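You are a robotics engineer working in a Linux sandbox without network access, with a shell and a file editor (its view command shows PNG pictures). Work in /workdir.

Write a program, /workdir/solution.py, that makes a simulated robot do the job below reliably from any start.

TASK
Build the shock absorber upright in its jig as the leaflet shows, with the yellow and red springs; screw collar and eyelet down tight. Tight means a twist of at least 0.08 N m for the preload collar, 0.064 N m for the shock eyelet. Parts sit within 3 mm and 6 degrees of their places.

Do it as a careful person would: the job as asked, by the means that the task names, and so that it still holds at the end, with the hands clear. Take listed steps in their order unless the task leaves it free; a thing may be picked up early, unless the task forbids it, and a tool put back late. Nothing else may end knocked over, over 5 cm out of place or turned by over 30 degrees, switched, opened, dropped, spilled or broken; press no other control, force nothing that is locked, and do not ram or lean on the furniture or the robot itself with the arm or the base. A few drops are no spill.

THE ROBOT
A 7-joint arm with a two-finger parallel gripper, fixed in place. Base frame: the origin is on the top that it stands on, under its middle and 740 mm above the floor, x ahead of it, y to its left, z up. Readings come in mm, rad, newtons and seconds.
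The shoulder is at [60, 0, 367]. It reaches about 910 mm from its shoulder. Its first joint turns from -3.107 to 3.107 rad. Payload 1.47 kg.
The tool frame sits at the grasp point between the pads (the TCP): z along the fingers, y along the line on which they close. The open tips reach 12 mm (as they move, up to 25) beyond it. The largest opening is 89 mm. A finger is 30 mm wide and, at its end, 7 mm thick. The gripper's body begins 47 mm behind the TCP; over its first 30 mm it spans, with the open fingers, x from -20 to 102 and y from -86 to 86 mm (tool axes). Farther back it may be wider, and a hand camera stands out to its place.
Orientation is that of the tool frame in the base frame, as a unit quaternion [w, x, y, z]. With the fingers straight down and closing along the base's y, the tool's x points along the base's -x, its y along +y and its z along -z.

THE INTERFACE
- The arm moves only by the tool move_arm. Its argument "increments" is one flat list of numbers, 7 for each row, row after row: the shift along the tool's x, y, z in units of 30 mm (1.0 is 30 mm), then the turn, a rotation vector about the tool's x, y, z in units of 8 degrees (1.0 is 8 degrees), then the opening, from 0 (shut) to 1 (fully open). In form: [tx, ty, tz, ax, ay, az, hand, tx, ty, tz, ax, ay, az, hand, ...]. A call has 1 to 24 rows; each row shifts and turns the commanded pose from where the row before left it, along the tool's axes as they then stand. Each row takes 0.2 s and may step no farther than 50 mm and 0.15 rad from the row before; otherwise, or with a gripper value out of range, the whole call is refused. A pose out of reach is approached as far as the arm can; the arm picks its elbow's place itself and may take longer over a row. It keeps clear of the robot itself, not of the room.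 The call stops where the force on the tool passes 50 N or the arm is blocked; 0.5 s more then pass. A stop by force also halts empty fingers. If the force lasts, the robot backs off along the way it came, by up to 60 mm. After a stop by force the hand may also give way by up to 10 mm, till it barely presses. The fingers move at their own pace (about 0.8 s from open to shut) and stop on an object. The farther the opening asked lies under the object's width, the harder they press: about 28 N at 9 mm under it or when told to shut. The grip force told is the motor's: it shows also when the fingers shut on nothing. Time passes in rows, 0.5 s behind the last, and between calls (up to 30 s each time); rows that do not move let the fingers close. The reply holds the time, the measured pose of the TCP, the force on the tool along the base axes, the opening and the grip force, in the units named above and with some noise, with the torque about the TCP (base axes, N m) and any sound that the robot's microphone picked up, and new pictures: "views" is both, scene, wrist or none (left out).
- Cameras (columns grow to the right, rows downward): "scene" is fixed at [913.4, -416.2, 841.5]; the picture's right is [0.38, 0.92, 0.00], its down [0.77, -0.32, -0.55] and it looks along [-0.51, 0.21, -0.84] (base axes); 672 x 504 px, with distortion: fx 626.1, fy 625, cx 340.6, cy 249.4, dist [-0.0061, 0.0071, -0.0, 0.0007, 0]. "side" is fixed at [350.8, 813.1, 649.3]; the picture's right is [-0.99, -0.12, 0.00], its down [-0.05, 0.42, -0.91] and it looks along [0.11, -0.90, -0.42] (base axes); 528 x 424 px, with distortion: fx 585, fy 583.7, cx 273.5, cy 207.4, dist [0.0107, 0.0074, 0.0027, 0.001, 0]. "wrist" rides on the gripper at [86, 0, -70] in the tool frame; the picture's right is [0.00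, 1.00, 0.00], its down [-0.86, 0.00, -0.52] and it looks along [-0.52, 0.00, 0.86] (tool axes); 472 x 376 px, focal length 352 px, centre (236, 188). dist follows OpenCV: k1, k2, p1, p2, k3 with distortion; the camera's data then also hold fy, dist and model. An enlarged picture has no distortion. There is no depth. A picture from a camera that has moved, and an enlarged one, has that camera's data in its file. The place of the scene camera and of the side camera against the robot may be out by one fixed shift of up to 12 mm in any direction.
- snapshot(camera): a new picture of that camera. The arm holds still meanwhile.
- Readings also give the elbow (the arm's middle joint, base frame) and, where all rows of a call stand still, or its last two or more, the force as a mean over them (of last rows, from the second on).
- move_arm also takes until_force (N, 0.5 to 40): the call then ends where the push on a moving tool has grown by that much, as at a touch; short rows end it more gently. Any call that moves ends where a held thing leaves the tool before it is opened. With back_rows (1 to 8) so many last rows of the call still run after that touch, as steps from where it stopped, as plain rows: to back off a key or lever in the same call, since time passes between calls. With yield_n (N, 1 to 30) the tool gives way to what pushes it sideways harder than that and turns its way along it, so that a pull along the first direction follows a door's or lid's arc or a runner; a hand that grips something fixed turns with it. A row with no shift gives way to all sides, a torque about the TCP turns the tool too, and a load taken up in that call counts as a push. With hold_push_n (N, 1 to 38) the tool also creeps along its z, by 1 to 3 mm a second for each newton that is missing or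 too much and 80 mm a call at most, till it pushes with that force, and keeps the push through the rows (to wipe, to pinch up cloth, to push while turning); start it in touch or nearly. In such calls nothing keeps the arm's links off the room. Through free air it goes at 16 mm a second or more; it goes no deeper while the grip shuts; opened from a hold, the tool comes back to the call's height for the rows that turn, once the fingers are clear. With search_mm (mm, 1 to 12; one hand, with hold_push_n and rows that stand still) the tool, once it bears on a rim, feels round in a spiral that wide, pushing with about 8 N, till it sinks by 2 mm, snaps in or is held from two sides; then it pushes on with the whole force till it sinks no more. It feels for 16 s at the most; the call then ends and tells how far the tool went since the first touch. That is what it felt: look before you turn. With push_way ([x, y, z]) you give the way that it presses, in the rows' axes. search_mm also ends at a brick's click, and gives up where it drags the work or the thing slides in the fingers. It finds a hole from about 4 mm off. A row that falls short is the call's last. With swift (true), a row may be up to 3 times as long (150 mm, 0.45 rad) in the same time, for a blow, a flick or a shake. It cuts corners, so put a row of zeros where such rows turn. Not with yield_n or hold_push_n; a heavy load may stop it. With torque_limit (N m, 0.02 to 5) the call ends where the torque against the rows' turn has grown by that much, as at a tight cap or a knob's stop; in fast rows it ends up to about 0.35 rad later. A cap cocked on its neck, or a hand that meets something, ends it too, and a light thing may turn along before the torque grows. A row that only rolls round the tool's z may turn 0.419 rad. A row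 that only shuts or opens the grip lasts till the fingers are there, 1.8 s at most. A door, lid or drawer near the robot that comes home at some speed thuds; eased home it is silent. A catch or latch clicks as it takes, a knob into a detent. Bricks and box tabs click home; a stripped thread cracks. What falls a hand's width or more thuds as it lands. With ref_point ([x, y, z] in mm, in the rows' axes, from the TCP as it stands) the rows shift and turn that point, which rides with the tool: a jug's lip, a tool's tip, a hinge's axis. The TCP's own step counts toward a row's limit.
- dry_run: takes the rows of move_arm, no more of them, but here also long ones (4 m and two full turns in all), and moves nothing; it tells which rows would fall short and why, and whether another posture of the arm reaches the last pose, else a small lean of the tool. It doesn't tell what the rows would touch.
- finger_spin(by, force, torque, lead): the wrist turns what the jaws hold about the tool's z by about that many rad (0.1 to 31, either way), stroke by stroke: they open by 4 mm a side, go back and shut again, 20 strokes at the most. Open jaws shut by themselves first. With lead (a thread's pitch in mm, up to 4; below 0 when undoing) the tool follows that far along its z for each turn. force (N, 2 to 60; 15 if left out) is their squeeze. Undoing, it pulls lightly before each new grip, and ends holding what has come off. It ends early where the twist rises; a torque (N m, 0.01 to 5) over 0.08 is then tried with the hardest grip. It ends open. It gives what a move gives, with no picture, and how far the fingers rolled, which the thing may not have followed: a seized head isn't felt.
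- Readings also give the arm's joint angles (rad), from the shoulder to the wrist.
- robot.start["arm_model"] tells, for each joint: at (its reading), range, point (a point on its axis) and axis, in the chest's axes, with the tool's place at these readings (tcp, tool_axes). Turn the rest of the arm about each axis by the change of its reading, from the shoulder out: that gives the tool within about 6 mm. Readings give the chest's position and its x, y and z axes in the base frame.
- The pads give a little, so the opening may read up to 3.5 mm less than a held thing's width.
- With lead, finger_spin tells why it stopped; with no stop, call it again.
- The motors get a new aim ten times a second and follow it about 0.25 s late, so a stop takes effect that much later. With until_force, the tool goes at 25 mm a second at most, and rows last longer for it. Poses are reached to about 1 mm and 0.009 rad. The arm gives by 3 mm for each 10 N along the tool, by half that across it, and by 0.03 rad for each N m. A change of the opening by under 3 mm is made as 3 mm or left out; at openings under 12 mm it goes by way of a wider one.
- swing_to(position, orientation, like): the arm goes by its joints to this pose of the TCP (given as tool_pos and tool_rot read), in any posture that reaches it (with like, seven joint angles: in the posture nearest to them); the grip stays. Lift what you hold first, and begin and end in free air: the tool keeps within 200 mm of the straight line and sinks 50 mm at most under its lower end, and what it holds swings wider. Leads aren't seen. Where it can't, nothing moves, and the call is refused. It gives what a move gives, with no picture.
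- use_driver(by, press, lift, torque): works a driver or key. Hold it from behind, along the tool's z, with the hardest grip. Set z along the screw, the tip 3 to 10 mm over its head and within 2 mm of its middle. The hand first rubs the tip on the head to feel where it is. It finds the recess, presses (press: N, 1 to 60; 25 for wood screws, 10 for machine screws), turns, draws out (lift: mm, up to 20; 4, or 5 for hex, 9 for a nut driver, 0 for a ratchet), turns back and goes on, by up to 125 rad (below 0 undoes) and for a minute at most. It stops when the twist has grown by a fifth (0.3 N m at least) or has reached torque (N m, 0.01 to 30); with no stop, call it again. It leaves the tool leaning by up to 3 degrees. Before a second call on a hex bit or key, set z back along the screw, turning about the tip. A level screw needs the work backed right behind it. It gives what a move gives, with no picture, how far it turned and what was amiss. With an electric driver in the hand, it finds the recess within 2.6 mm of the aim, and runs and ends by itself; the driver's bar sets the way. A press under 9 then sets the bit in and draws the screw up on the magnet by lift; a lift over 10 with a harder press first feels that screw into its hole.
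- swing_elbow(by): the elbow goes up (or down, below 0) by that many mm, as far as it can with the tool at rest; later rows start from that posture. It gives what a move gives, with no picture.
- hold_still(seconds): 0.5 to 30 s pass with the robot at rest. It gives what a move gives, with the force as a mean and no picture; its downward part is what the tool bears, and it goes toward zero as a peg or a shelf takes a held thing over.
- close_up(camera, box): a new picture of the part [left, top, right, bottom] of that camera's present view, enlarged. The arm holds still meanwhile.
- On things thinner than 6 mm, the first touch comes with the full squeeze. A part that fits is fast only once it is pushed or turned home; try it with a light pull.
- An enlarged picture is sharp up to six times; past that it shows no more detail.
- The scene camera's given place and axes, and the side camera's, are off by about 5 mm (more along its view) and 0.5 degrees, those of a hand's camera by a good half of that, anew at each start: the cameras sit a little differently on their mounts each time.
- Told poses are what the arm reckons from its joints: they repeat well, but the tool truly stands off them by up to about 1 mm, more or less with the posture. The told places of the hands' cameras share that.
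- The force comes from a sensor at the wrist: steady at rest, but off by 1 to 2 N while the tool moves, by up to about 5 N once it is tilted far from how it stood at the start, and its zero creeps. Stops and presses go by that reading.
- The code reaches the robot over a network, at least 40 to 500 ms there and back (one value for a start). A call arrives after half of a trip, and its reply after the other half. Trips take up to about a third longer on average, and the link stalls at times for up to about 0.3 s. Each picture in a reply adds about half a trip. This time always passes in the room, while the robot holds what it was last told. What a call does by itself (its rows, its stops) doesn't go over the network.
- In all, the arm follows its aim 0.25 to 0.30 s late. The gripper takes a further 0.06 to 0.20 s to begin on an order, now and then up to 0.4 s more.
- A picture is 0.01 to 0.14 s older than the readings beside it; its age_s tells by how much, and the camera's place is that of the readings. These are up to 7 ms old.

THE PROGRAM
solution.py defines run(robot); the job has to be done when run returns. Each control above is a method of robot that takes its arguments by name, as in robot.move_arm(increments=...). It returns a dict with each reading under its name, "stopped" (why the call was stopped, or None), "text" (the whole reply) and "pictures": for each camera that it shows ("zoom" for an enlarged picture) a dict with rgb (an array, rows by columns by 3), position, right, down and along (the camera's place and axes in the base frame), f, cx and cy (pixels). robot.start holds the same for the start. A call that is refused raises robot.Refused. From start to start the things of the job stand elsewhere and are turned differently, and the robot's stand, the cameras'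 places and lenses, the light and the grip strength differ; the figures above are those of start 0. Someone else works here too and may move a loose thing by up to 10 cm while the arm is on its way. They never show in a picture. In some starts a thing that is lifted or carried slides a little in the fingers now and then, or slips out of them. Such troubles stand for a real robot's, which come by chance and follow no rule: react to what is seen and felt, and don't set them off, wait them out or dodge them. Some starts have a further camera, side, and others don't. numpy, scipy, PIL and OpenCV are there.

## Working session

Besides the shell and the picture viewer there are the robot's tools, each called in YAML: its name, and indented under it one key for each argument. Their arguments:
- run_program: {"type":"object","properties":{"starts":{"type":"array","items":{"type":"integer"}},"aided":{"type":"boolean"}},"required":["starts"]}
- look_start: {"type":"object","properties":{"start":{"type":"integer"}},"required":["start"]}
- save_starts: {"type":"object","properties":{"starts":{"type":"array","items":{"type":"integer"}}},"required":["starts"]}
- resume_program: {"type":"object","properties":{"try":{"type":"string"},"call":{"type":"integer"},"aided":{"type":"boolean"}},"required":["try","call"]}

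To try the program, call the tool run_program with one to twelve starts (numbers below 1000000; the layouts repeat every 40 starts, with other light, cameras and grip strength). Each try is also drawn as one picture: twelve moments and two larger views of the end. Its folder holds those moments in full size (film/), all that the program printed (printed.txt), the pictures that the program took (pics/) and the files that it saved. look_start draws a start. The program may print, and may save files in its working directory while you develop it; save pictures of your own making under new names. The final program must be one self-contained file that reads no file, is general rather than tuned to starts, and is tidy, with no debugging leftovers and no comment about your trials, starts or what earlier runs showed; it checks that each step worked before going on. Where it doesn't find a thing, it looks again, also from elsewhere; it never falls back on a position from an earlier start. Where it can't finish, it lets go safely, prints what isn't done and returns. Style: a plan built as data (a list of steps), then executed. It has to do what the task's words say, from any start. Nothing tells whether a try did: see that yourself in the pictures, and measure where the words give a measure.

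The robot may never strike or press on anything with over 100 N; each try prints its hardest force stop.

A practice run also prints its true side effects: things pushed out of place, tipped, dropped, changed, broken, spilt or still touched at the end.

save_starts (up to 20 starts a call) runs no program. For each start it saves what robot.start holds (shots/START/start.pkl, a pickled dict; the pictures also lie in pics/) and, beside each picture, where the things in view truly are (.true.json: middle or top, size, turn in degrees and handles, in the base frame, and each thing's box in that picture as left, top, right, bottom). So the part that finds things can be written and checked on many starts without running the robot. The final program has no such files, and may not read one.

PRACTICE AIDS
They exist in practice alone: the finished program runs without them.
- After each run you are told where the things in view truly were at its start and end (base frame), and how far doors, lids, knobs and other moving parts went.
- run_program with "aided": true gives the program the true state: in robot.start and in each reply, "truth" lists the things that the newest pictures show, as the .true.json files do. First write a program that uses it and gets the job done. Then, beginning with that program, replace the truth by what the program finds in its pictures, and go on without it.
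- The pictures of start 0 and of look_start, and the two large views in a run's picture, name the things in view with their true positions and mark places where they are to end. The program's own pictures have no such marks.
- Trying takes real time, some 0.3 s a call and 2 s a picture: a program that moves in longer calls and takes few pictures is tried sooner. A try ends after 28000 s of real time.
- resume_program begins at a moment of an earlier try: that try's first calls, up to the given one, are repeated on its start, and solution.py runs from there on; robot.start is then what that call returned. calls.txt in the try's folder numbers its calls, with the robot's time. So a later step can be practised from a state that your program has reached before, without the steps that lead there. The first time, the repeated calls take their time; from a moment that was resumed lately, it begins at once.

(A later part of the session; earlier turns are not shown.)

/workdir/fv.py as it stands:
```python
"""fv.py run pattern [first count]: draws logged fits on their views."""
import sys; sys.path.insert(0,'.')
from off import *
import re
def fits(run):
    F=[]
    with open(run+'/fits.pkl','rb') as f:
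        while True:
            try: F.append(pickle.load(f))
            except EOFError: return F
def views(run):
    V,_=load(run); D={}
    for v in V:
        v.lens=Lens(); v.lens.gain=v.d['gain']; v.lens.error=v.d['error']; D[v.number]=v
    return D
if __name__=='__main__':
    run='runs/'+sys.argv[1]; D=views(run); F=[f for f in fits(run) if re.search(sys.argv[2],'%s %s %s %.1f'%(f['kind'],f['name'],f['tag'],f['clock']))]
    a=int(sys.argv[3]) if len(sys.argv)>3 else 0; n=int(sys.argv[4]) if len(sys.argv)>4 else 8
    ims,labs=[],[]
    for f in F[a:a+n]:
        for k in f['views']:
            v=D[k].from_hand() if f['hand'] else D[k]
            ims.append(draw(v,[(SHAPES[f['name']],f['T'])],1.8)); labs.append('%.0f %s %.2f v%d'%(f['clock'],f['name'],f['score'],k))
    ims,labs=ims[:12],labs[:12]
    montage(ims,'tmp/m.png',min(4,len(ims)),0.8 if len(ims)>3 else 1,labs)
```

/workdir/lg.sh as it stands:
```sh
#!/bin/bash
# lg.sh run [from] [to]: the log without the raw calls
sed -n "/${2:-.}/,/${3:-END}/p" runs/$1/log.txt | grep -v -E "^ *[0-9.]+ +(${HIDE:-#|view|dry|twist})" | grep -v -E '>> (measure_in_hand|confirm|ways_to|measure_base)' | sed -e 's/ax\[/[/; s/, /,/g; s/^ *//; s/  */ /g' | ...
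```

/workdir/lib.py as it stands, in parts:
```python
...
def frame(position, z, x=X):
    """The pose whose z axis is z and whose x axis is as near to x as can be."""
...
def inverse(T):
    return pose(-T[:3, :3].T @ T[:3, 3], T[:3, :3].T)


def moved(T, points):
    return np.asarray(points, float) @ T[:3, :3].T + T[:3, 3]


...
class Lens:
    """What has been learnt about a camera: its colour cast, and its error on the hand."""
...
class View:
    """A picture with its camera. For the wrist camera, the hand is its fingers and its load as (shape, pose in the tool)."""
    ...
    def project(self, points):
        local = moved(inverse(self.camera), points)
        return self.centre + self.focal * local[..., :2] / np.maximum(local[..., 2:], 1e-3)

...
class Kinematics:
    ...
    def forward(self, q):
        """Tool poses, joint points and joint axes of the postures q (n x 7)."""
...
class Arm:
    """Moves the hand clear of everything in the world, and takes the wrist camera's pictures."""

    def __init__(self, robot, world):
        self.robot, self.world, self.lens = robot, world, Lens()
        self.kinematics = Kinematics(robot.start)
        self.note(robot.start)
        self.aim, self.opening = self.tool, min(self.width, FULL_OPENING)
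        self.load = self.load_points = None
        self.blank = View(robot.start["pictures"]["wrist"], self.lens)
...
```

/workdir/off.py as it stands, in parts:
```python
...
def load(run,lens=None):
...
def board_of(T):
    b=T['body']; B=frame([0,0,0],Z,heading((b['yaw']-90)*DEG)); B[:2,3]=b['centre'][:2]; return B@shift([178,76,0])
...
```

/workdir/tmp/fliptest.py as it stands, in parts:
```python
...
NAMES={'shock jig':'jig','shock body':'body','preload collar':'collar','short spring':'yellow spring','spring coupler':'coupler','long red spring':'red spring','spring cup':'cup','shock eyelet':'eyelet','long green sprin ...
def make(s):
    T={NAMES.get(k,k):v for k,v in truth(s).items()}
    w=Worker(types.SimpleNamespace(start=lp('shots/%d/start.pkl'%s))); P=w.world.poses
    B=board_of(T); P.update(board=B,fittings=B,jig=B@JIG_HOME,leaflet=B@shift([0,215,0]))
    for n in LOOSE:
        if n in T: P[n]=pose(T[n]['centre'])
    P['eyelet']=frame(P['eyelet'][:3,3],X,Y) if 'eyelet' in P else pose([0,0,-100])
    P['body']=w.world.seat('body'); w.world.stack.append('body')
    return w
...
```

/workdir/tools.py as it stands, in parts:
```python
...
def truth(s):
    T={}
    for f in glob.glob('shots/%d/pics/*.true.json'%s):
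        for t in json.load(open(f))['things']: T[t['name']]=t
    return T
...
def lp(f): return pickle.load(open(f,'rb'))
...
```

```bash
cd /workdir; W=150 ./lg.sh 035_start10 | grep -E "!!|>> (pick|put_on|set_down|recover|assemble)|entered|letgo" | cut -c1-150 | head -90
```

```text
87.9 >> assemble:body
108.6 >> pick:body
119.5 entered cost 3.32 of 11 last [690.0,285.4,38.3] [0.743,0.001,-0.669] yaw0.0 x [0.67,0.0,0.74] [(0.07,42),39.8]
132.2 >> put_on:body
138.0 !! INJECTED drop body [631.5,221.0,188.5]
141.8 !! put_on the body slipped out of the fingers
141.8 !! assemble the body slipped out of the fingers
141.8 >> recover:
202.4 >> assemble:body
221.8 >> pick:body
231.0 entered cost 3.49 of 3 last [648.4,168.7,39.3] [0.255,-0.16,-0.954] yaw-32.2 x [0.81,-0.51,0.3] [(1.16,75),39.8]
243.9 >> put_on:body
250.9 entered cost 0.30 of 2 last [481.9,179.2,108.2] [0.928,-0.259,-0.268] yaw164.7 x [-0.26,0.07,-0.96] []
257.6 !! measure_base the jig is no longer where it was
257.6 !! put_on the jig is no longer where it was
257.6 !! assemble the jig is no longer where it was
257.6 >> recover:
347.7 !! search the yellow spring is nowhere to be seen
347.7 !! survey the yellow spring is nowhere to be seen
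347.7 !! recover the yellow spring is nowhere to be seen
347.7 >> recover:
350.9 >> set_down:
356.0 entered cost 0.96 of 48 last [684.1,176.3,45.4] [-0.147,0.147,-0.978] yaw135.0 x [-0.69,0.69,0.21] []
362.6 letgo body [689.7,170.4,38.6] [0.704,-0.708,0.058] yaw-147.0 height -76.7
396.1 >> assemble:body
431.9 >> pick:body
439.1 entered cost 2.04 of 3 last [689.8,170.2,39.2] [-0.213,0.212,-0.954] yaw135.1 x [-0.68,0.67,0.3] [(1.16,75),39.8]
451.5 >> put_on:body
461.6 entered cost 0.43 of 2 last [481.1,178.4,108.8] [0.945,-0.191,-0.265] yaw168.7 x [-0.26,0.05,-0.96] []
468.0 !! measure_base the jig is no longer where it was
468.0 !! put_on the jig is no longer where it was
468.0 !! assemble the jig is no longer where it was
468.0 >> recover:
556.7 !! confirm the arm was stopped: the force on the tool passed its limit at 50 N (the readings are from after the stop); the commanded pose is now
556.7 !! search the arm was stopped: the force on the tool passed its limit at 50 N (the readings are from after the stop); the commanded pose is now 
556.7 !! survey the arm was stopped: the force on the tool passed its limit at 50 N (the readings are from after the stop); the commanded pose is now 
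556.7 !! recover the arm was stopped: the force on the tool passed its limit at 50 N (the readings are from after the stop); the commanded pose is now
556.7 >> recover:
559.2 >> set_down:
560.9 !! set_down the arm was stopped: the arm was blocked; the commanded pose is now the measured one
560.9 !! recover the arm was stopped: the arm was blocked; the commanded pose is now the measured one
560.9 >> recover:
563.4 >> set_down:
570.2 entered cost 0.96 of 48 last [685.3,175.1,45.9] [-0.147,0.147,-0.978] yaw135.0 x [-0.69,0.69,0.21] []
578.8 letgo body [690.6,168.9,28.5] [0.706,-0.706,0.057] yaw-150.8 height -86.8
614.4 >> assemble:body
651.6 >> pick:body
658.9 entered cost 2.04 of 3 last [688.6,171.2,39.1] [-0.213,0.212,-0.954] yaw135.2 x [-0.68,0.67,0.3] [(1.16,75),39.8]
671.5 >> put_on:body
681.3 entered cost 0.43 of 2 last [481.5,178.4,109.4] [0.944,-0.193,-0.269] yaw169.3 x [-0.26,0.05,-0.96] []
687.7 !! measure_base the jig is no longer where it was
687.7 !! put_on the jig is no longer where it was
687.7 !! assemble the jig is no longer where it was
687.7 >> recover:
780.2 !! search the yellow spring is nowhere to be seen
780.2 !! survey the yellow spring is nowhere to be seen
780.2 !! recover the yellow spring is nowhere to be seen
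780.2 >> recover:
783.4 >> set_down:
788.6 entered cost 0.97 of 48 last [684.0,174.0,45.8] [-0.147,0.147,-0.978] yaw135.0 x [-0.69,0.69,0.21] []
795.8 letgo body [688.1,169.1,33.8] [0.704,-0.707,0.059] yaw28.6 height -81.5
828.5 >> assemble:body
866.5 >> pick:body
873.7 entered cost 2.30 of 2 last [679.8,177.5,39.5] [-0.209,0.208,-0.955] yaw135.1 x [-0.68,0.67,0.3] [(0.79,75),39.8]
886.5 >> put_on:body
895.2 entered cost 1.03 of 2 last [482.1,178.1,98.5] [0.945,-0.194,-0.263] yaw167.5 x [-0.26,0.06,-0.96] []
917.7 letgo body [499.1,174.7,115.7] [-0.001,0.001,1.0] yaw0.4 height 0.4
930.8 >> assemble:collar
950.5 >> pick:collar
960.5 entered cost 1.67 of 8 last [689.1,343.3,38.6] [-0.05,0.582,-0.812] yaw95.5 x [-0.08,0.81,0.58] [(0.0,-36),57]
973.2 >> put_on:collar
977.9 entered cost 0.55 of 24 last [502.7,171.2,97.9] [-0.352,0.495,-0.794] yaw126.0 x [-0.47,0.64,0.61] []
1005.5 letgo collar [500.4,175.2,73.1] [0.002,0.003,1.0] yaw30.3 height -0.2
1035.3 entered cost 0.52 of 46 last [506.1,183.5,82.2] [-0.356,-0.567,-0.743] yaw57.9 x [0.4,0.63,-0.67] [120]
1267.7 >> assemble:yellow spring
1289.3 >> pick:yellow spring
1295.0 entered cost 0.49 of 8 last [650.5,48.3,43.7] [-0.145,-0.25,-0.957] yaw-104.0 x [-0.23,-0.93,0.28] [(0.0,-33),52]
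1307.6 >> put_on:yellow spring
1314.5 entered cost 0.24 of 24 last [500.0,182.1,106.4] [-0.036,-0.546,-0.837] yaw-95.7 x [-0.08,-0.83,0.55] []
1323.1 !! INJECTED drop yellow spring [495.9,182.0,265.0]
1326.3 !! put_on the yellow spring slipped out of the fingers
1326.3 !! assemble the yellow spring slipped out of the fingers
1326.3 >> recover:
1393.8 >> assemble:yellow spring
1406.3 >> assemble:coupler
1431.0 >> pick:coupler
1436.8 entered cost 1.12 of 8 last [508.5,64.8,40.2] [-0.374,0.394,-0.84] yaw133.1 x [-0.57,0.61,0.54] [(0.0,-33),53.8]
1449.6 >> put_on:coupler
1456.3 entered cost 0.59 of 24 last [501.3,172.9,131.5] [-0.368,0.431,-0.824] yaw131.6 x [-0.55,0.62,0.57] []
1485.1 letgo coupler [500.1,174.9,107.0] [-0.002,0.003,1.0] yaw0.3 height -0.4
```

```bash
cd /workdir; HIDE='view|dry' W=230 ./lg.sh 035_start10 '^ 54[0-9]\.' '^ 563' | head -40;  HIDE='#|dry' W=200 ./lg.sh 035_start10 '^ 250\.9' '^ 257.6 >> recover' | head; python3 fv.py 035_start10 measure_base 0 8
```

```text
540.8 #304 swing 0 [532.2,358.4,126.2] F [0.0,0.0,-1.3] T [0.01,-0.01,-0.01] w 23.2 q [0.53,0.74,0.06,1.57,0.21,0.95,-1.02] 
541.9 #305 move_ 1 [532.4,358.1,125.9] F [-0.12,-0.25,-1.32] T [0.02,-0.04,0.0] w 23.2 q [0.53,0.74,0.06,1.57,0.21,0.95,-1.01] 
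544.9 #307 swing 0 [489.8,356.9,127.5] F [-0.2,-0.3,-0.9] T [0.04,-0.05,-0.01] w 23.2 q [0.57,0.58,0.12,1.84,-0.02,0.74,-1.93] 
545.9 #308 move_ 1 [490.1,356.9,127.4] F [-0.05,-0.32,-1.01] T [0.03,-0.01,-0.01] w 23.2 q [0.57,0.58,0.12,1.84,-0.02,0.74,-1.92] 
545.9 rec coupler 0.00 [506.9,347.3,13.0] [0.0,0.0,1.0] yaw0.0 0.0s TRUE [507.0,67.0,15.0] tilt0 yaw63.0
545.9 rec coupler 0.40 [332.5,-84.0,12.7] [-0.437,0.375,0.817] yaw3.0 0.2s TRUE [507.0,67.0,15.0] tilt0 yaw63.0
549.8 #310 swing 0 [338.6,-21.4,110.2] F [-0.2,-0.2,-1.1] T [0.05,-0.05,0.01] w 23.2 q [0.26,0.23,0.02,2.56,-0.68,0.96,-2.67] 
550.8 #311 move_ 1 [339.2,-20.8,109.5] F [-0.34,-0.07,-1.16] T [0.04,-0.06,0.03] w 23.2 q [0.26,0.24,0.02,2.55,-0.68,0.97,-2.67] 
553.6 #313 swing 0 [338.7,-20.6,309.9] F [0.0,-0.1,-1.2] T [0.03,-0.02,0.0] w 23.2 q [0.29,-0.27,0.07,2.44,-0.49,1.51,-2.99] 
555.1 #314 swing 0 [318.7,-62.2,309.6] F [-0.3,0.1,-1.2] T [-0.02,-0.08,0.01] w 23.2 q [-0.23,-0.04,0.04,2.18,-0.05,1.73,-2.74] 
556.7 #315 swing 0 [297.2,-94.4,307.1] F [-0.3,-0.1,-1.1] T [0.01,-0.05,-0.04] w 23.2 q [-0.6,-0.08,-0.09,2.27,0.3,1.71,-2.48] the force on the tool passed its limit at 50 N (the readings are from after the stop); the commanded po
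556.7 !! confirm the arm was stopped: the force on the tool passed its limit at 50 N (the readings are from after the stop); the commanded pose is now the measured one
556.7 !! search the arm was stopped: the force on the tool passed its limit at 50 N (the readings are from after the stop); the commanded pose is now the measured one
556.7 !! survey the arm was stopped: the force on the tool passed its limit at 50 N (the readings are from after the stop); the commanded pose is now the measured one
556.7 !! recover the arm was stopped: the force on the tool passed its limit at 50 N (the readings are from after the stop); the commanded pose is now the measured one
556.7 >> recover:
558.1 #316 move_ 3 [297.5,-94.6,307.4] F [-0.29,-0.3,-1.2] T [-0.01,-0.06,-0.04] w 23.2 q [-0.6,-0.08,-0.09,2.27,0.3,1.71,-2.48] 
559.2 #317 move_ 1 [297.5,-94.6,307.4] F [-0.27,-0.33,-1.16] T [0.01,-0.06,-0.04] w 23.2 q [-0.6,-0.08,-0.09,2.27,0.3,1.71,-2.48] 
559.2 >> set_down:
560.9 MISS [-0.11,0.27,0.06,1.93,0.27,1.35,-2.2] [-0.6,-0.08,-0.09,2.26,0.31,1.72,-2.49]
560.9 #318 swing 0 [300.1,-93.1,308.1] F [-0.3,-0.1,-1.2] T [0.01,-0.05,-0.05] w 23.2 q [-0.6,-0.08,-0.09,2.26,0.31,1.72,-2.49] the arm was blocked; the commanded pose is now the measured one 
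560.9 !! set_down the arm was stopped: the arm was blocked; the commanded pose is now the measured one
560.9 !! recover the arm was stopped: the arm was blocked; the commanded pose is now the measured one
560.9 >> recover:
562.3 #319 move_ 3 [300.1,-93.0,308.1] F [-0.32,-0.3,-1.2] T [0.02,-0.03,-0.03] w 23.2 q [-0.6,-0.08,-0.09,2.26,0.31,1.72,-2.49] 
563.4 #320 move_ 1 [300.1,-93.0,308.1] F [-0.33,-0.31,-1.19] T [0.01,-0.07,-0.06] w 23.2 q [-0.6,-0.08,-0.09,2.26,0.31,1.72,-2.49] 
250.9 entered cost 0.30 of 2 last [481.9,179.2,108.2] [0.928,-0.259,-0.268] yaw164.7 x [-0.26,0.07,-0.96] []
253.2 view 38 measure_base:body
255.8 view 39 measure_base:body
257.6 best jig 0.00 [499.6,174.3,28.0] [0.0,0.0,1.0] yaw179.9 0.2s
257.6 !! measure_base the jig is no longer where it was
257.6 !! put_on the jig is no longer where it was
257.6 !! assemble the jig is no longer where it was
257.6 >> recover:
```

View /workdir/tmp/m.png

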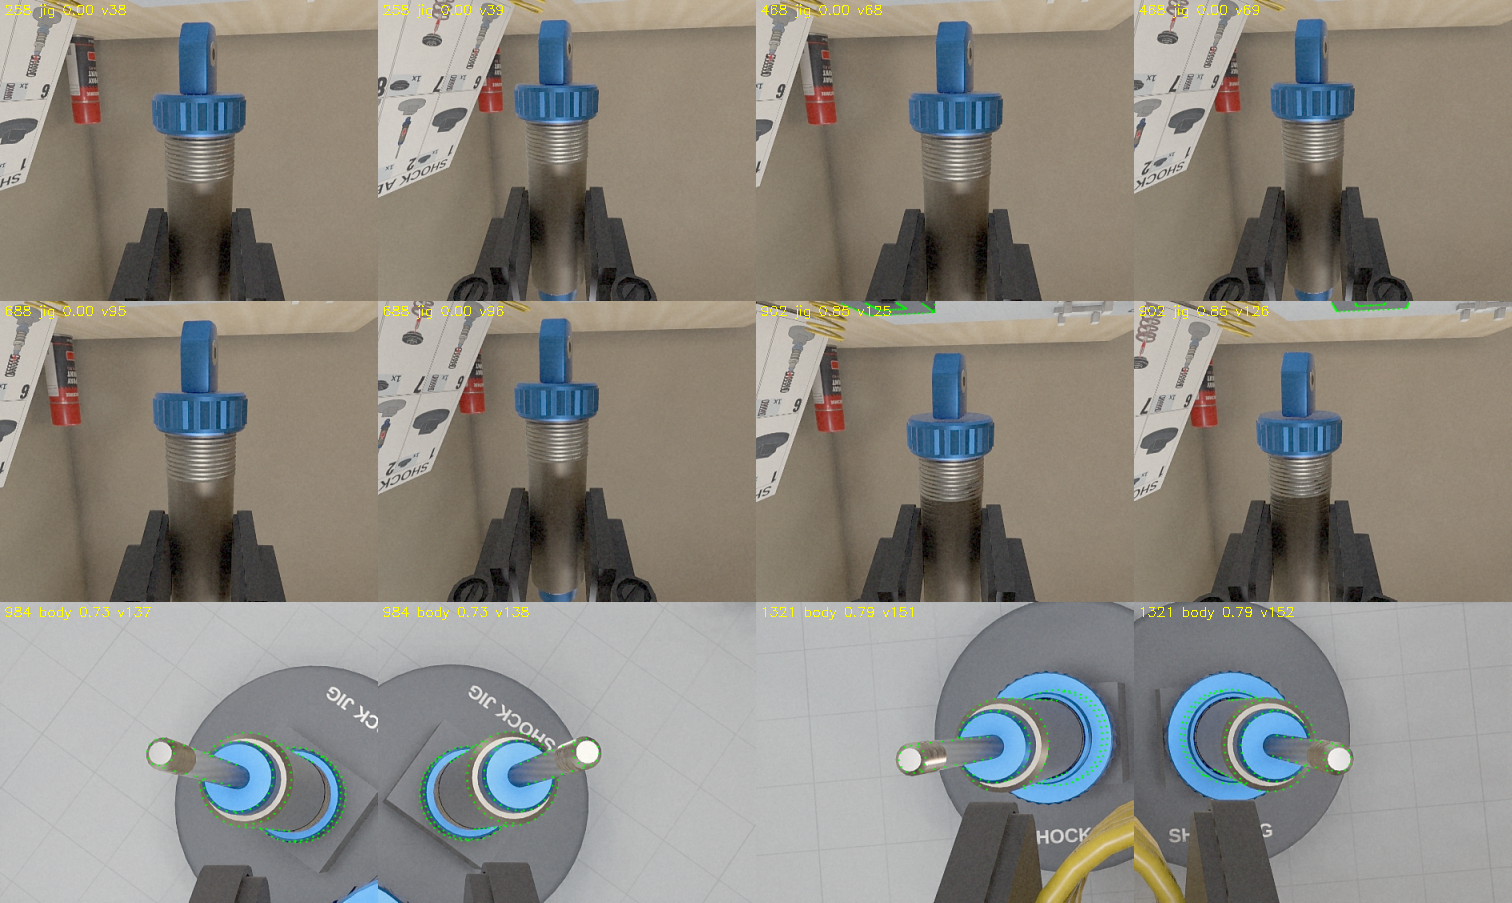

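```bash
cd /workdir; ls runs/035_start10 runs/035_start10/film; cat runs/035_start10/printed.txt; python3 - <<'E'
from tools import truth
for k,v in truth(10).items(): print(k,v.get('centre'),v.get('size'),v.get('yaw'))
E
grep -n "leaflet" src/25_models.py src/35_search.py; cat src/25_models.py | sed -n 1,70p
```

```text
runs/035_start10:
calls.txt
film
film.png
fits.pkl
log.txt
pics
printed.txt
solution.py
views.pkl

runs/035_start10/film:
00_0s.png
01_47s.png
02_94s.png
03_158s.png
04_279s.png
05_462s.png
06_642s.png
07_895s.png
08_1105s.png
09_1373s.png
10_1604s.png
11_1909s.png
{'yellow spring': 'above', 'cup': 'invert', 'body': 'swing', 'eyelet': 'swing'}
Trouble: the body slipped out of the fingers.
Trouble: the jig is no longer where it was.
Trouble: the yellow spring is nowhere to be seen.
Trouble: the jig is no longer where it was.
Trouble: the arm was stopped: the force on the tool passed its limit at 50 N (the readings are from after the stop); the commanded pose is now the measured one.
Trouble: the arm was stopped: the arm was blocked; the commanded pose is now the measured one.
Trouble: the jig is no longer where it was.
Trouble: the yellow spring is nowhere to be seen.
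Trouble: the yellow spring slipped out of the fingers.
Trouble: the cup slipped out of the fingers.
Trouble: the eyelet slipped out of the fingers.
Not done: put the eyelet on; screw the eyelet down tight; take the hand away.
shock body [678.0, 286.0, 26.0] [30.0, 30.0, 176.0] -90.0
short spring [649.0, 48.0, 22.0] [36.0, 36.0, 35.0] 29.0
spring coupler [507.0, 67.0, 15.0] [38.0, 38.0, 14.0] 63.0
long red spring [535.0, 320.0, 43.0] [36.0, 36.0, 70.0] -29.0
spring cup [240.0, 279.0, 15.0] [38.0, 38.0, 14.0] 6.0
preload collar [689.0, 348.0, 15.0] [41.0, 41.0, 13.0] 27.0
shock eyelet [481.0, 341.0, 14.0] [21.0, 13.0, 37.0] 13.0
long green spring [290.0, 150.0, 43.0] [36.0, 36.0, 70.0] 180.0
shock kit board [500.0, 210.0, 12.0] [560.0, 300.0, 24.0] 180.0
shock jig [500.0, 175.0, 28.0] [100.0, 100.0, 40.0] 180.0
src/25_models.py:22:    "leaflet": Shape(Box((-210, 210), (0, 4), (0, 297), turn([-27 * DEG, 0, 0])), spacing=12),
src/35_search.py:75:def find_leaflet(board, views):
src/35_search.py:76:    sheet = SHAPES["leaflet"].solids[0]
# ---------------------------------------------------------------- the things of the job
# Each part has its origin in its middle and its z axis up as it stands in the finished shock.

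EYE = frame([0, 0, 8], Y)
SHAPES = {
    "jig": Shape(Tube(50, (-23, -6), fillet=3), Box((-20.4, 20.4), (-16.9, 16.9), (-8, 20)),
                 marks=loop_edges(rectangle(10, 6.5, 20), 1.2), spacing=2.5),
    "body": Shape(Tube(2.55, (20, 87)), Tube(8.7, (10, 25.5), fillet=1), Tube(11.9, (-60, 17.2), fillet=1.9),
                  Tube(15.4, (-67.2, -55.5), fillet=1.2), Box((-7.5, 7.5), (-4.2, 4.2), (-82, -62)),
                  Box((-3.5, 3.5), (-3.9, 3.9), (-88, -78)), spacing=2),
    "collar": Shape(Tube(14.25, (-6.2, 6.4), bore=12.5, fillet=0.4), Tube(20.6, (-6.5, 2.1), bore=13.3)),
    "yellow spring": Spring(35, 5, "yellow"),
    "coupler": Shape(Tube(14.15, (-6.8, 6.8), bore=12.5, fillet=0.4), Tube(18.9, (-3.5, 3.5), bore=13.3)),
    "red spring": Spring(70, 8, "red"),
    "green spring": Spring(70, 8, "green"),
    "cup": Shape(Tube(8.85, (-6.7, 6.6), bore=3.65, fillet=0.4), Tube(14, (-7, 0), bore=5),
                 Tube(18.9, (-2.3, 4), bore=6, fillet=0.8)),
    "eyelet": Shape(Tube(6.35, (-18.5, -1.5), bore=2.9), Tube(10.5, (-4.3, 4.3), fillet=0.4, place=EYE),
                    marks=joined(loop_edges(moved(EYE, Tube.spokes(4.8, 1.2) * 4.8 + Z * z), 2) for z in (4.9, -4.9)),
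                    spacing=1.2),
    "board": Shape(Box((-280, 280), (-150, 150), (0, BOARD_TOP)), spacing=12),
    "leaflet": Shape(Box((-210, 210), (0, 4), (0, 297), turn([-27 * DEG, 0, 0])), spacing=12),
    "fittings": Shape(*[Box((x - 6, x + 6), (-76 + side * 12.5, -76 + side * 21), (BOARD_TOP, 24))
                        for x in (-174, -223) for side in (1, -1)],
                      *[Tube(3.5, (BOARD_TOP, 20), place=shift([x, -85, 0])) for x in (120, 200)],
                      Box((192, 208), (-93, -77), (BOARD_TOP, 11))),
    "table": Shape(Box((-2000, 2000), (-2000, 2000), (-200, 0))),
    "stand": Shape(Box((-137, 137), (-127, 227), (62, 107)), Tube(115, (0, 70), place=shift([0, 50, 0])),
                   Tube(68, (100, 430), place=shift([60, 0, 0])), Tube(40, (100, 1200), place=shift([-100, 175, 0]))),
}


def tip_reach(opening):
    """How far the fingertips stand out beyond the TCP."""
    return np.sqrt(55 ** 2 - (opening / 2 - 9) ** 2) - 29.4


@functools.lru_cache(64)
def fingers(opening):
    inner, tip = opening / 2, tip_reach(opening)
    solids = []
    for side in (1, -1):
        solids += [Box((-15.3, 15.3), (side * inner, side * (inner + 7)), (tip - 39, tip)),
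                   Box((-9, 9), (side * (inner + 7), side * (inner + 13)), (tip - 42, tip - 7)),
                   Box((-14, 14), (side * (inner + 1), side * (inner + 17)), (tip - 56, tip - 39))]
    return Shape(*solids)


@functools.lru_cache(64)
def hand_points(opening):
    """Points all over the hand (tool frame), each with the room that it needs."""
    links = []
    for side in (1, -1):
        knuckle = (0, side * (opening / 2 + 9), tip_reach(opening) - 47)
        elbow = (0, side * (46 + 0.39 * opening), np.interp(opening, [0, 45, 89], [-45, -52, -65]))
        links += [bar(knuckle, elbow, 16, 14, X), bar(elbow, (0, side * 40, -88), 16, 14, X),
                  bar(knuckle, (0, side * (14 + 0.27 * opening), -50), 13, 28, X)]
    housing = Shape(*links, Box((-24, 24), (-51, 51), (-85, -46)), Box((-30, 30), (-51, 51), (-125, -85)),
                    Box((-37, 37), (-47, 47), (-162, -125)), Tube(42, (-200, -160)),
                    Box((-56, -30), (-17, 17), (-122, -79)), bar((35, 0, -120), (84, 0, -94), 12, 12, Y),
                    bar((100.5, 0, -96), (86.5, 0, -69), 27, 34, Y))
    tips, rest = fingers(opening).surface(4.5), housing.surface(7)
    rest = rest[housing.distance(rest) > -1]
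    return np.vstack([tips, rest]), np.r_[np.zeros(len(tips)), np.full(len(rest), 1.5)]
```

View /workdir/runs/035_start10/film.png

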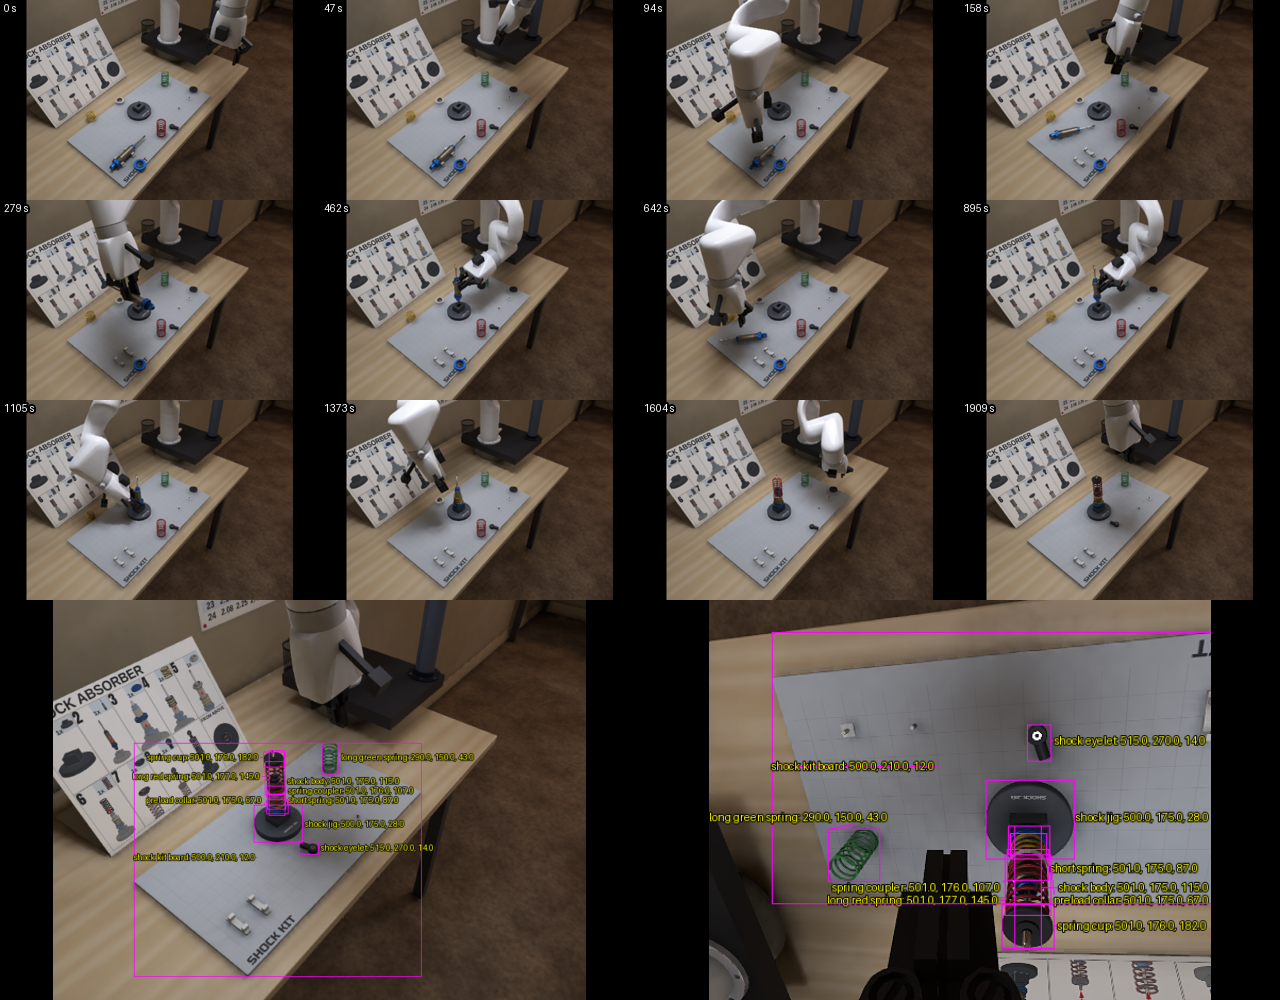

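```bash
cd /workdir; grep -A8 "451.5 >> put_on" runs/035_start10/log.txt | head -3; grep -B3 "451.5 >> put_on" runs/035_start10/log.txt | cut -c1-200; sed -n 60,110p src/35_search.py; cat > tmp/hit.py <<'E'
import sys; sys.path.insert(0,'.'); sys.path.insert(0,'tmp')
from fliptest import *
w=make(10); K=w.arm.kinematics
for q in ([-0.23,-0.04,0.04,2.18,-0.05,1.73,-2.74],[-0.6,-0.08,-0.09,2.27,0.3,1.71,-2.48]):
    T,J,_=K.forward(np.array([q])); T=T[0]
    print(T.round(2)); print(J[0].round(0))
    ih=frame([-21.4,0,14.5],[-0.978,0,-0.209],Y)
    print('rod tip',moved(T@ih,[[0,0,87],[0,0,-88]]).round(0),'camera',moved(T,[[100,0,-90]]).round(0))
E
python3 tmp/hit.py; grep -h leaflet runs/035_start10/log.txt | head -3; python3 - <<'E'
import sys; sys.path.insert(0,'/workdir')
import os; os.chdir('/workdir')
from off import *
V,l=load('runs/035_start10')
print(V[-1].truth.get('leaflet'))
E
```

```text
 451.5 >> put_on:body
 454.4    #256 swing 0  [689.4, 168.8, 190.1] F [0.1, 0.0, -0.7] T [-0.02, -0.04, 0.0] w 23.2 q [0.11, 0.96, 0.13, 0.98, 0.14, 1.38, -2.21]   
 456.8    #257 swing 0  [585.3, 173.1, 189.7] F [-0.1, -0.5, -1.3] T [0.03, -0.01, 0.01] w 23.2 q [0.55, 0.74, 0.11, 1.53, -0.87, 1.47, -1.33]   
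 451.5    view 67 measure_in_hand:
 451.5  fit body 0.75 [-10.3, -0.4, 16.8] ax[-0.964, -0.0, -0.265] yaw-37.1 d [-0.24, -0.34, -0.28] r [-0.61, -0.38, -0.34]  TRUE [692.0, 168.0, 95.0] tilt93 yaw-123.0
 451.5  best body 0.74 [-10.4, -0.4, 16.8] ax[-0.964, -0.001, -0.267] yaw-39.2 1.0s
 451.5 >> put_on:body
    return None


def refine_board(board, views):
    steps = np.arange(-32, 33, 8)
    return find_pale_sheet(BOARD_CORNERS, board @ flat_poses(steps, steps, steps / 560), views, 8)[1]


def colours_at(points, views):
    """The colours in which the views show these points; black if they show none."""
    found = [sample(view.rgb.astype(np.float32), view.project(points[seen]))
             for view in views for seen in [view.sees(points)] if seen.any()]
    return np.concatenate(found or [np.zeros((1, 3))])


def find_leaflet(board, views):
    sheet = SHAPES["leaflet"].solids[0]
    corners = moved(sheet.place @ frame([0, -sheet.half[1], 0], Y), rectangle(*sheet.half[[0, 2]], 0))
    guesses = board @ flat_poses(np.arange(-180, 181, 15), np.arange(165, 270, 15), np.arange(-21, 22, 3.5) * DEG)
    return find_pale_sheet(corners, guesses, views, 15)[1]


def ring_response(view, uv):
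    """How much the picture, laid flat on a grid of 2 mm cells, looks like a ring of the coupler's size."""
    grey = np.log(sample(view.image, uv).mean(2) + 25)
    gradient = cv2.Sobel(grey, cv2.CV_32F, 1, 0) + 1j * cv2.Sobel(grey, cv2.CV_32F, 0, 1)
    field = gradient ** 2 / (np.abs(gradient) ** 2 + 0.25 ** 2)
    place = np.add.outer(1j * np.arange(-24, 25, 2), np.arange(-24, 25, 2)) + 1e-6
    ring = sum(np.exp(-0.5 * ((np.abs(place) - radius) / 1.8) ** 2) for radius in (12.5, 18.5))
    kernel = ring / ring.sum() * (place / np.abs(place)) ** 2
    return cv2.filter2D(field.real, -1, kernel.real) + cv2.filter2D(field.imag, -1, kernel.imag)


def candidates(name, views, board, screens):
    """Places on and round the board where the views suggest that a part lies, the likeliest first."""
    colour, (height, size) = COLOURS[name], BLOBS.get(name, (13, 11))
    x, y = np.meshgrid(np.arange(-480, 481, 2.0), np.arange(-260, 331, 2.0))
    points = moved(board, np.dstack([x, y, np.full_like(x, height)]))
    coarse = points[::3, ::3]
    total, count = np.zeros(x.shape), np.zeros(x.shape)
    for view in views:
        seen = view.sees(coarse.reshape(-1, 3), screens).reshape(coarse.shape[:2]).astype(np.float32)
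        seen = cv2.resize(cv2.erode(seen, None) if colour in ("dark", None) else seen, x.shape[::-1])
        uv = view.project(points)
        total += seen * (sample(view.mask(colour), uv) if colour else ring_response(view, uv))
        count += seen
    evidence = total / (count + 0.5)
    if colour:
        evidence = smooth(evidence, size / 2) - (smooth(evidence, size) if colour == "dark" else 0)
    peaks = (evidence == ndimage.maximum_filter(evidence, 21)) & (evidence > max(0.04, 0.3 * evidence.max()))
    places = points[peaks][np.argsort(-evidence[peaks])]
[[-6.1000e-01  4.4000e-01 -6.6000e-01  3.1623e+02]
 [ 5.2000e-01  8.5000e-01  8.0000e-02 -6.2400e+01]
 [ 6.0000e-01 -3.0000e-01 -7.5000e-01  3.0809e+02]
 [ 0.0000e+00  0.0000e+00  0.0000e+00  1.0000e+00]]
[[ 60.   0. 367.]
 [ 60.   0. 367.]
 [ 49.   3. 660.]
 [100.  -7. 662.]
 [424. -70. 543.]
 [424. -70. 543.]
 [416. -74. 420.]]
rod tip [[ 384. -118.  247.]
 [ 255.  -26.  322.]] camera [[315. -17. 435.]]
[[-1.0000e-02  9.5000e-01 -3.2000e-01  2.9692e+02]
 [ 7.2000e-01  2.3000e-01  6.5000e-01 -9.7220e+01]
 [ 6.9000e-01 -2.2000e-01 -6.9000e-01  3.0592e+02]
 [ 0.0000e+00  0.0000e+00  0.0000e+00  1.0000e+00]]
[[  60.    0.  367.]
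 [  60.    0.  367.]
 [  41.   13.  659.]
 [  81.  -20.  663.]
 [ 331. -225.  527.]
 [ 331. -225.  527.]
 [ 345. -195.  409.]]
rod tip [[ 299. -177.  235.]
 [ 286.  -29.  328.]] camera [[325. -83. 437.]]
{'name': 'shock leaflet', 'centre': [565.0, -132.0, 133.0], 'size': [420.0, 193.0, 265.0], 'yaw': -177.0, 'tilt': 0, 'foot_top_z': [0.0, 265.0]}
```

```bash
cd /workdir; cat > tmp/wall.py <<'E'
import sys; sys.path.insert(0,'.'); sys.path.insert(0,'tmp')
from fliptest import *
ims=[]
for s in (10,0,1,2,3,4):
    st=lp('shots/%d/start.pkl'%s); v=View(st['pictures']['scene'],Lens())
    im=(255*(v.rgb/255.)**(1/1.6)).astype(np.uint8)[:,:,::-1].copy()
    for y in range(-500,601,100):
        P=np.array([[x,y,0] for x in range(-200,900,10)],float)
        ok=((P-v.eye)@v.told[:3,2])>100
        for u in v.project(P[ok]):
            if np.all(np.abs(u)<2000): cv2.circle(im,(int(u[0]),int(u[1])),1,(0,255,0) if y else (0,0,255),-1)
        u=v.project(np.array([[150,y,0.]]))[0]; cv2.putText(im,str(y),(int(u[0]),int(u[1])),0,0.4,(0,255,255))
    cv2.putText(im,str(s),(5,15),0,0.6,(0,255,255))
    ims.append(im)
cv2.imwrite('tmp/m.png',np.vstack([np.hstack(ims[:3]),np.hstack(ims[3:])]))
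E
python3 tmp/wall.py
```

```text
(no output)
```

View /workdir/tmp/m.png

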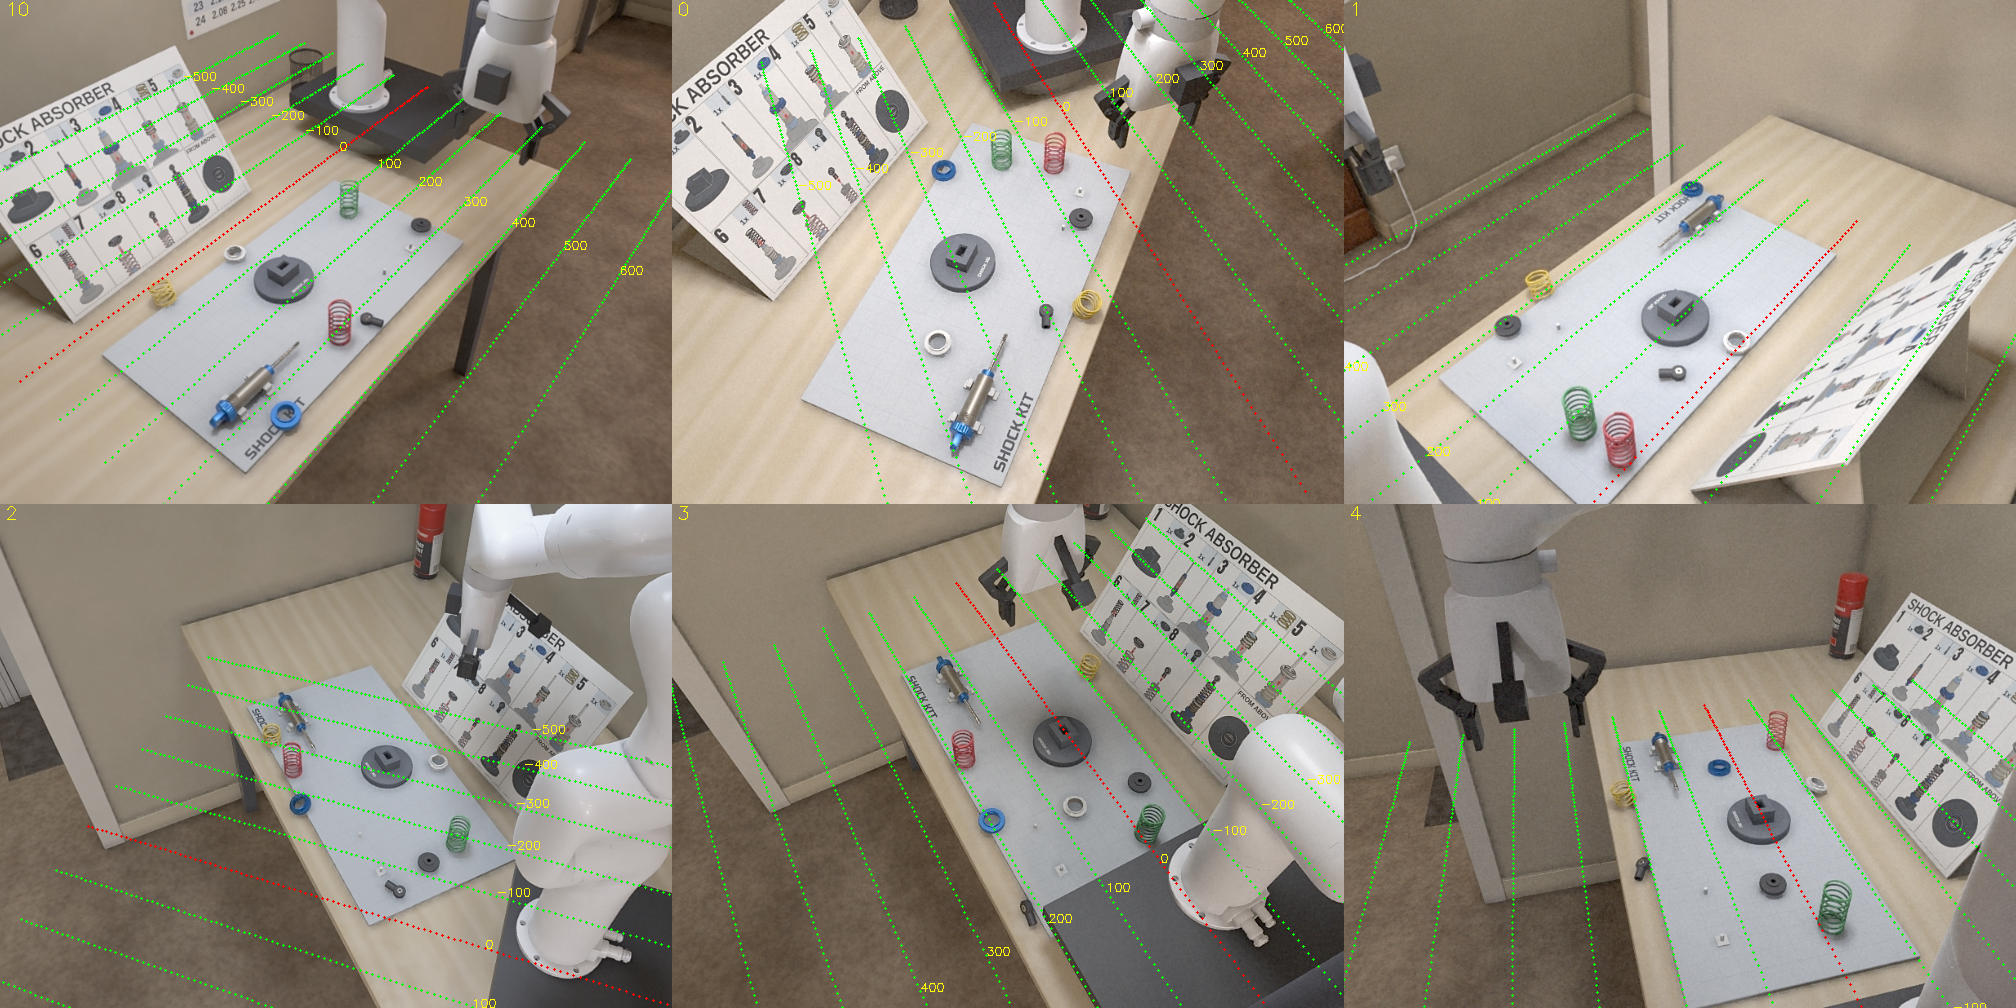

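```bash
cd /workdir; cat > tmp/wall.py <<'E'
import sys; sys.path.insert(0,'.'); sys.path.insert(0,'tmp')
from fliptest import *
ims=[]
for s in map(int,sys.argv[1:]):
    st=lp('shots/%d/start.pkl'%s); T={NAMES.get(k,k):v for k,v in truth(s).items()}; B=board_of(T)
    for cam in ('scene',):
        if cam not in st['pictures']: continue
        v=View(st['pictures'][cam],Lens())
        x,y=np.meshgrid(np.arange(-900,900,3.),np.arange(700,-300,-3.))
        P=moved(B,np.dstack([x,y,0*x])); uv=v.project(P).astype(np.float32)
        im=cv2.remap((255*(v.rgb/255.)**(1/1.3)).astype(np.uint8)[:,:,::-1],uv[...,0],uv[...,1],1)
        for gx in range(-800,900,100):
            for gy in range(-200,700,100): cv2.circle(im,((gx+900)//3,(700-gy)//3),1+(gx==0 or gy==0),(0,0,255),-1)
        o=moved(inverse(B),[[60,0,0]])[0]; cv2.circle(im,(int((o[0]+900)/3),int((700-o[1])/3)),8,(255,0,0),2)
        cv2.putText(im,'%d robot %d %d'%(s,o[0],o[1]),(5,15),0,0.5,(0,255,255)); ims.append(im)
cv2.imwrite('tmp/m.png',np.vstack([np.hstack(ims[i:i+3]) for i in range(0,len(ims),3)]))
E
python3 tmp/wall.py 10 0 1 2 3 4 5 6 7 8 9 11
```

```text
(no output)
```

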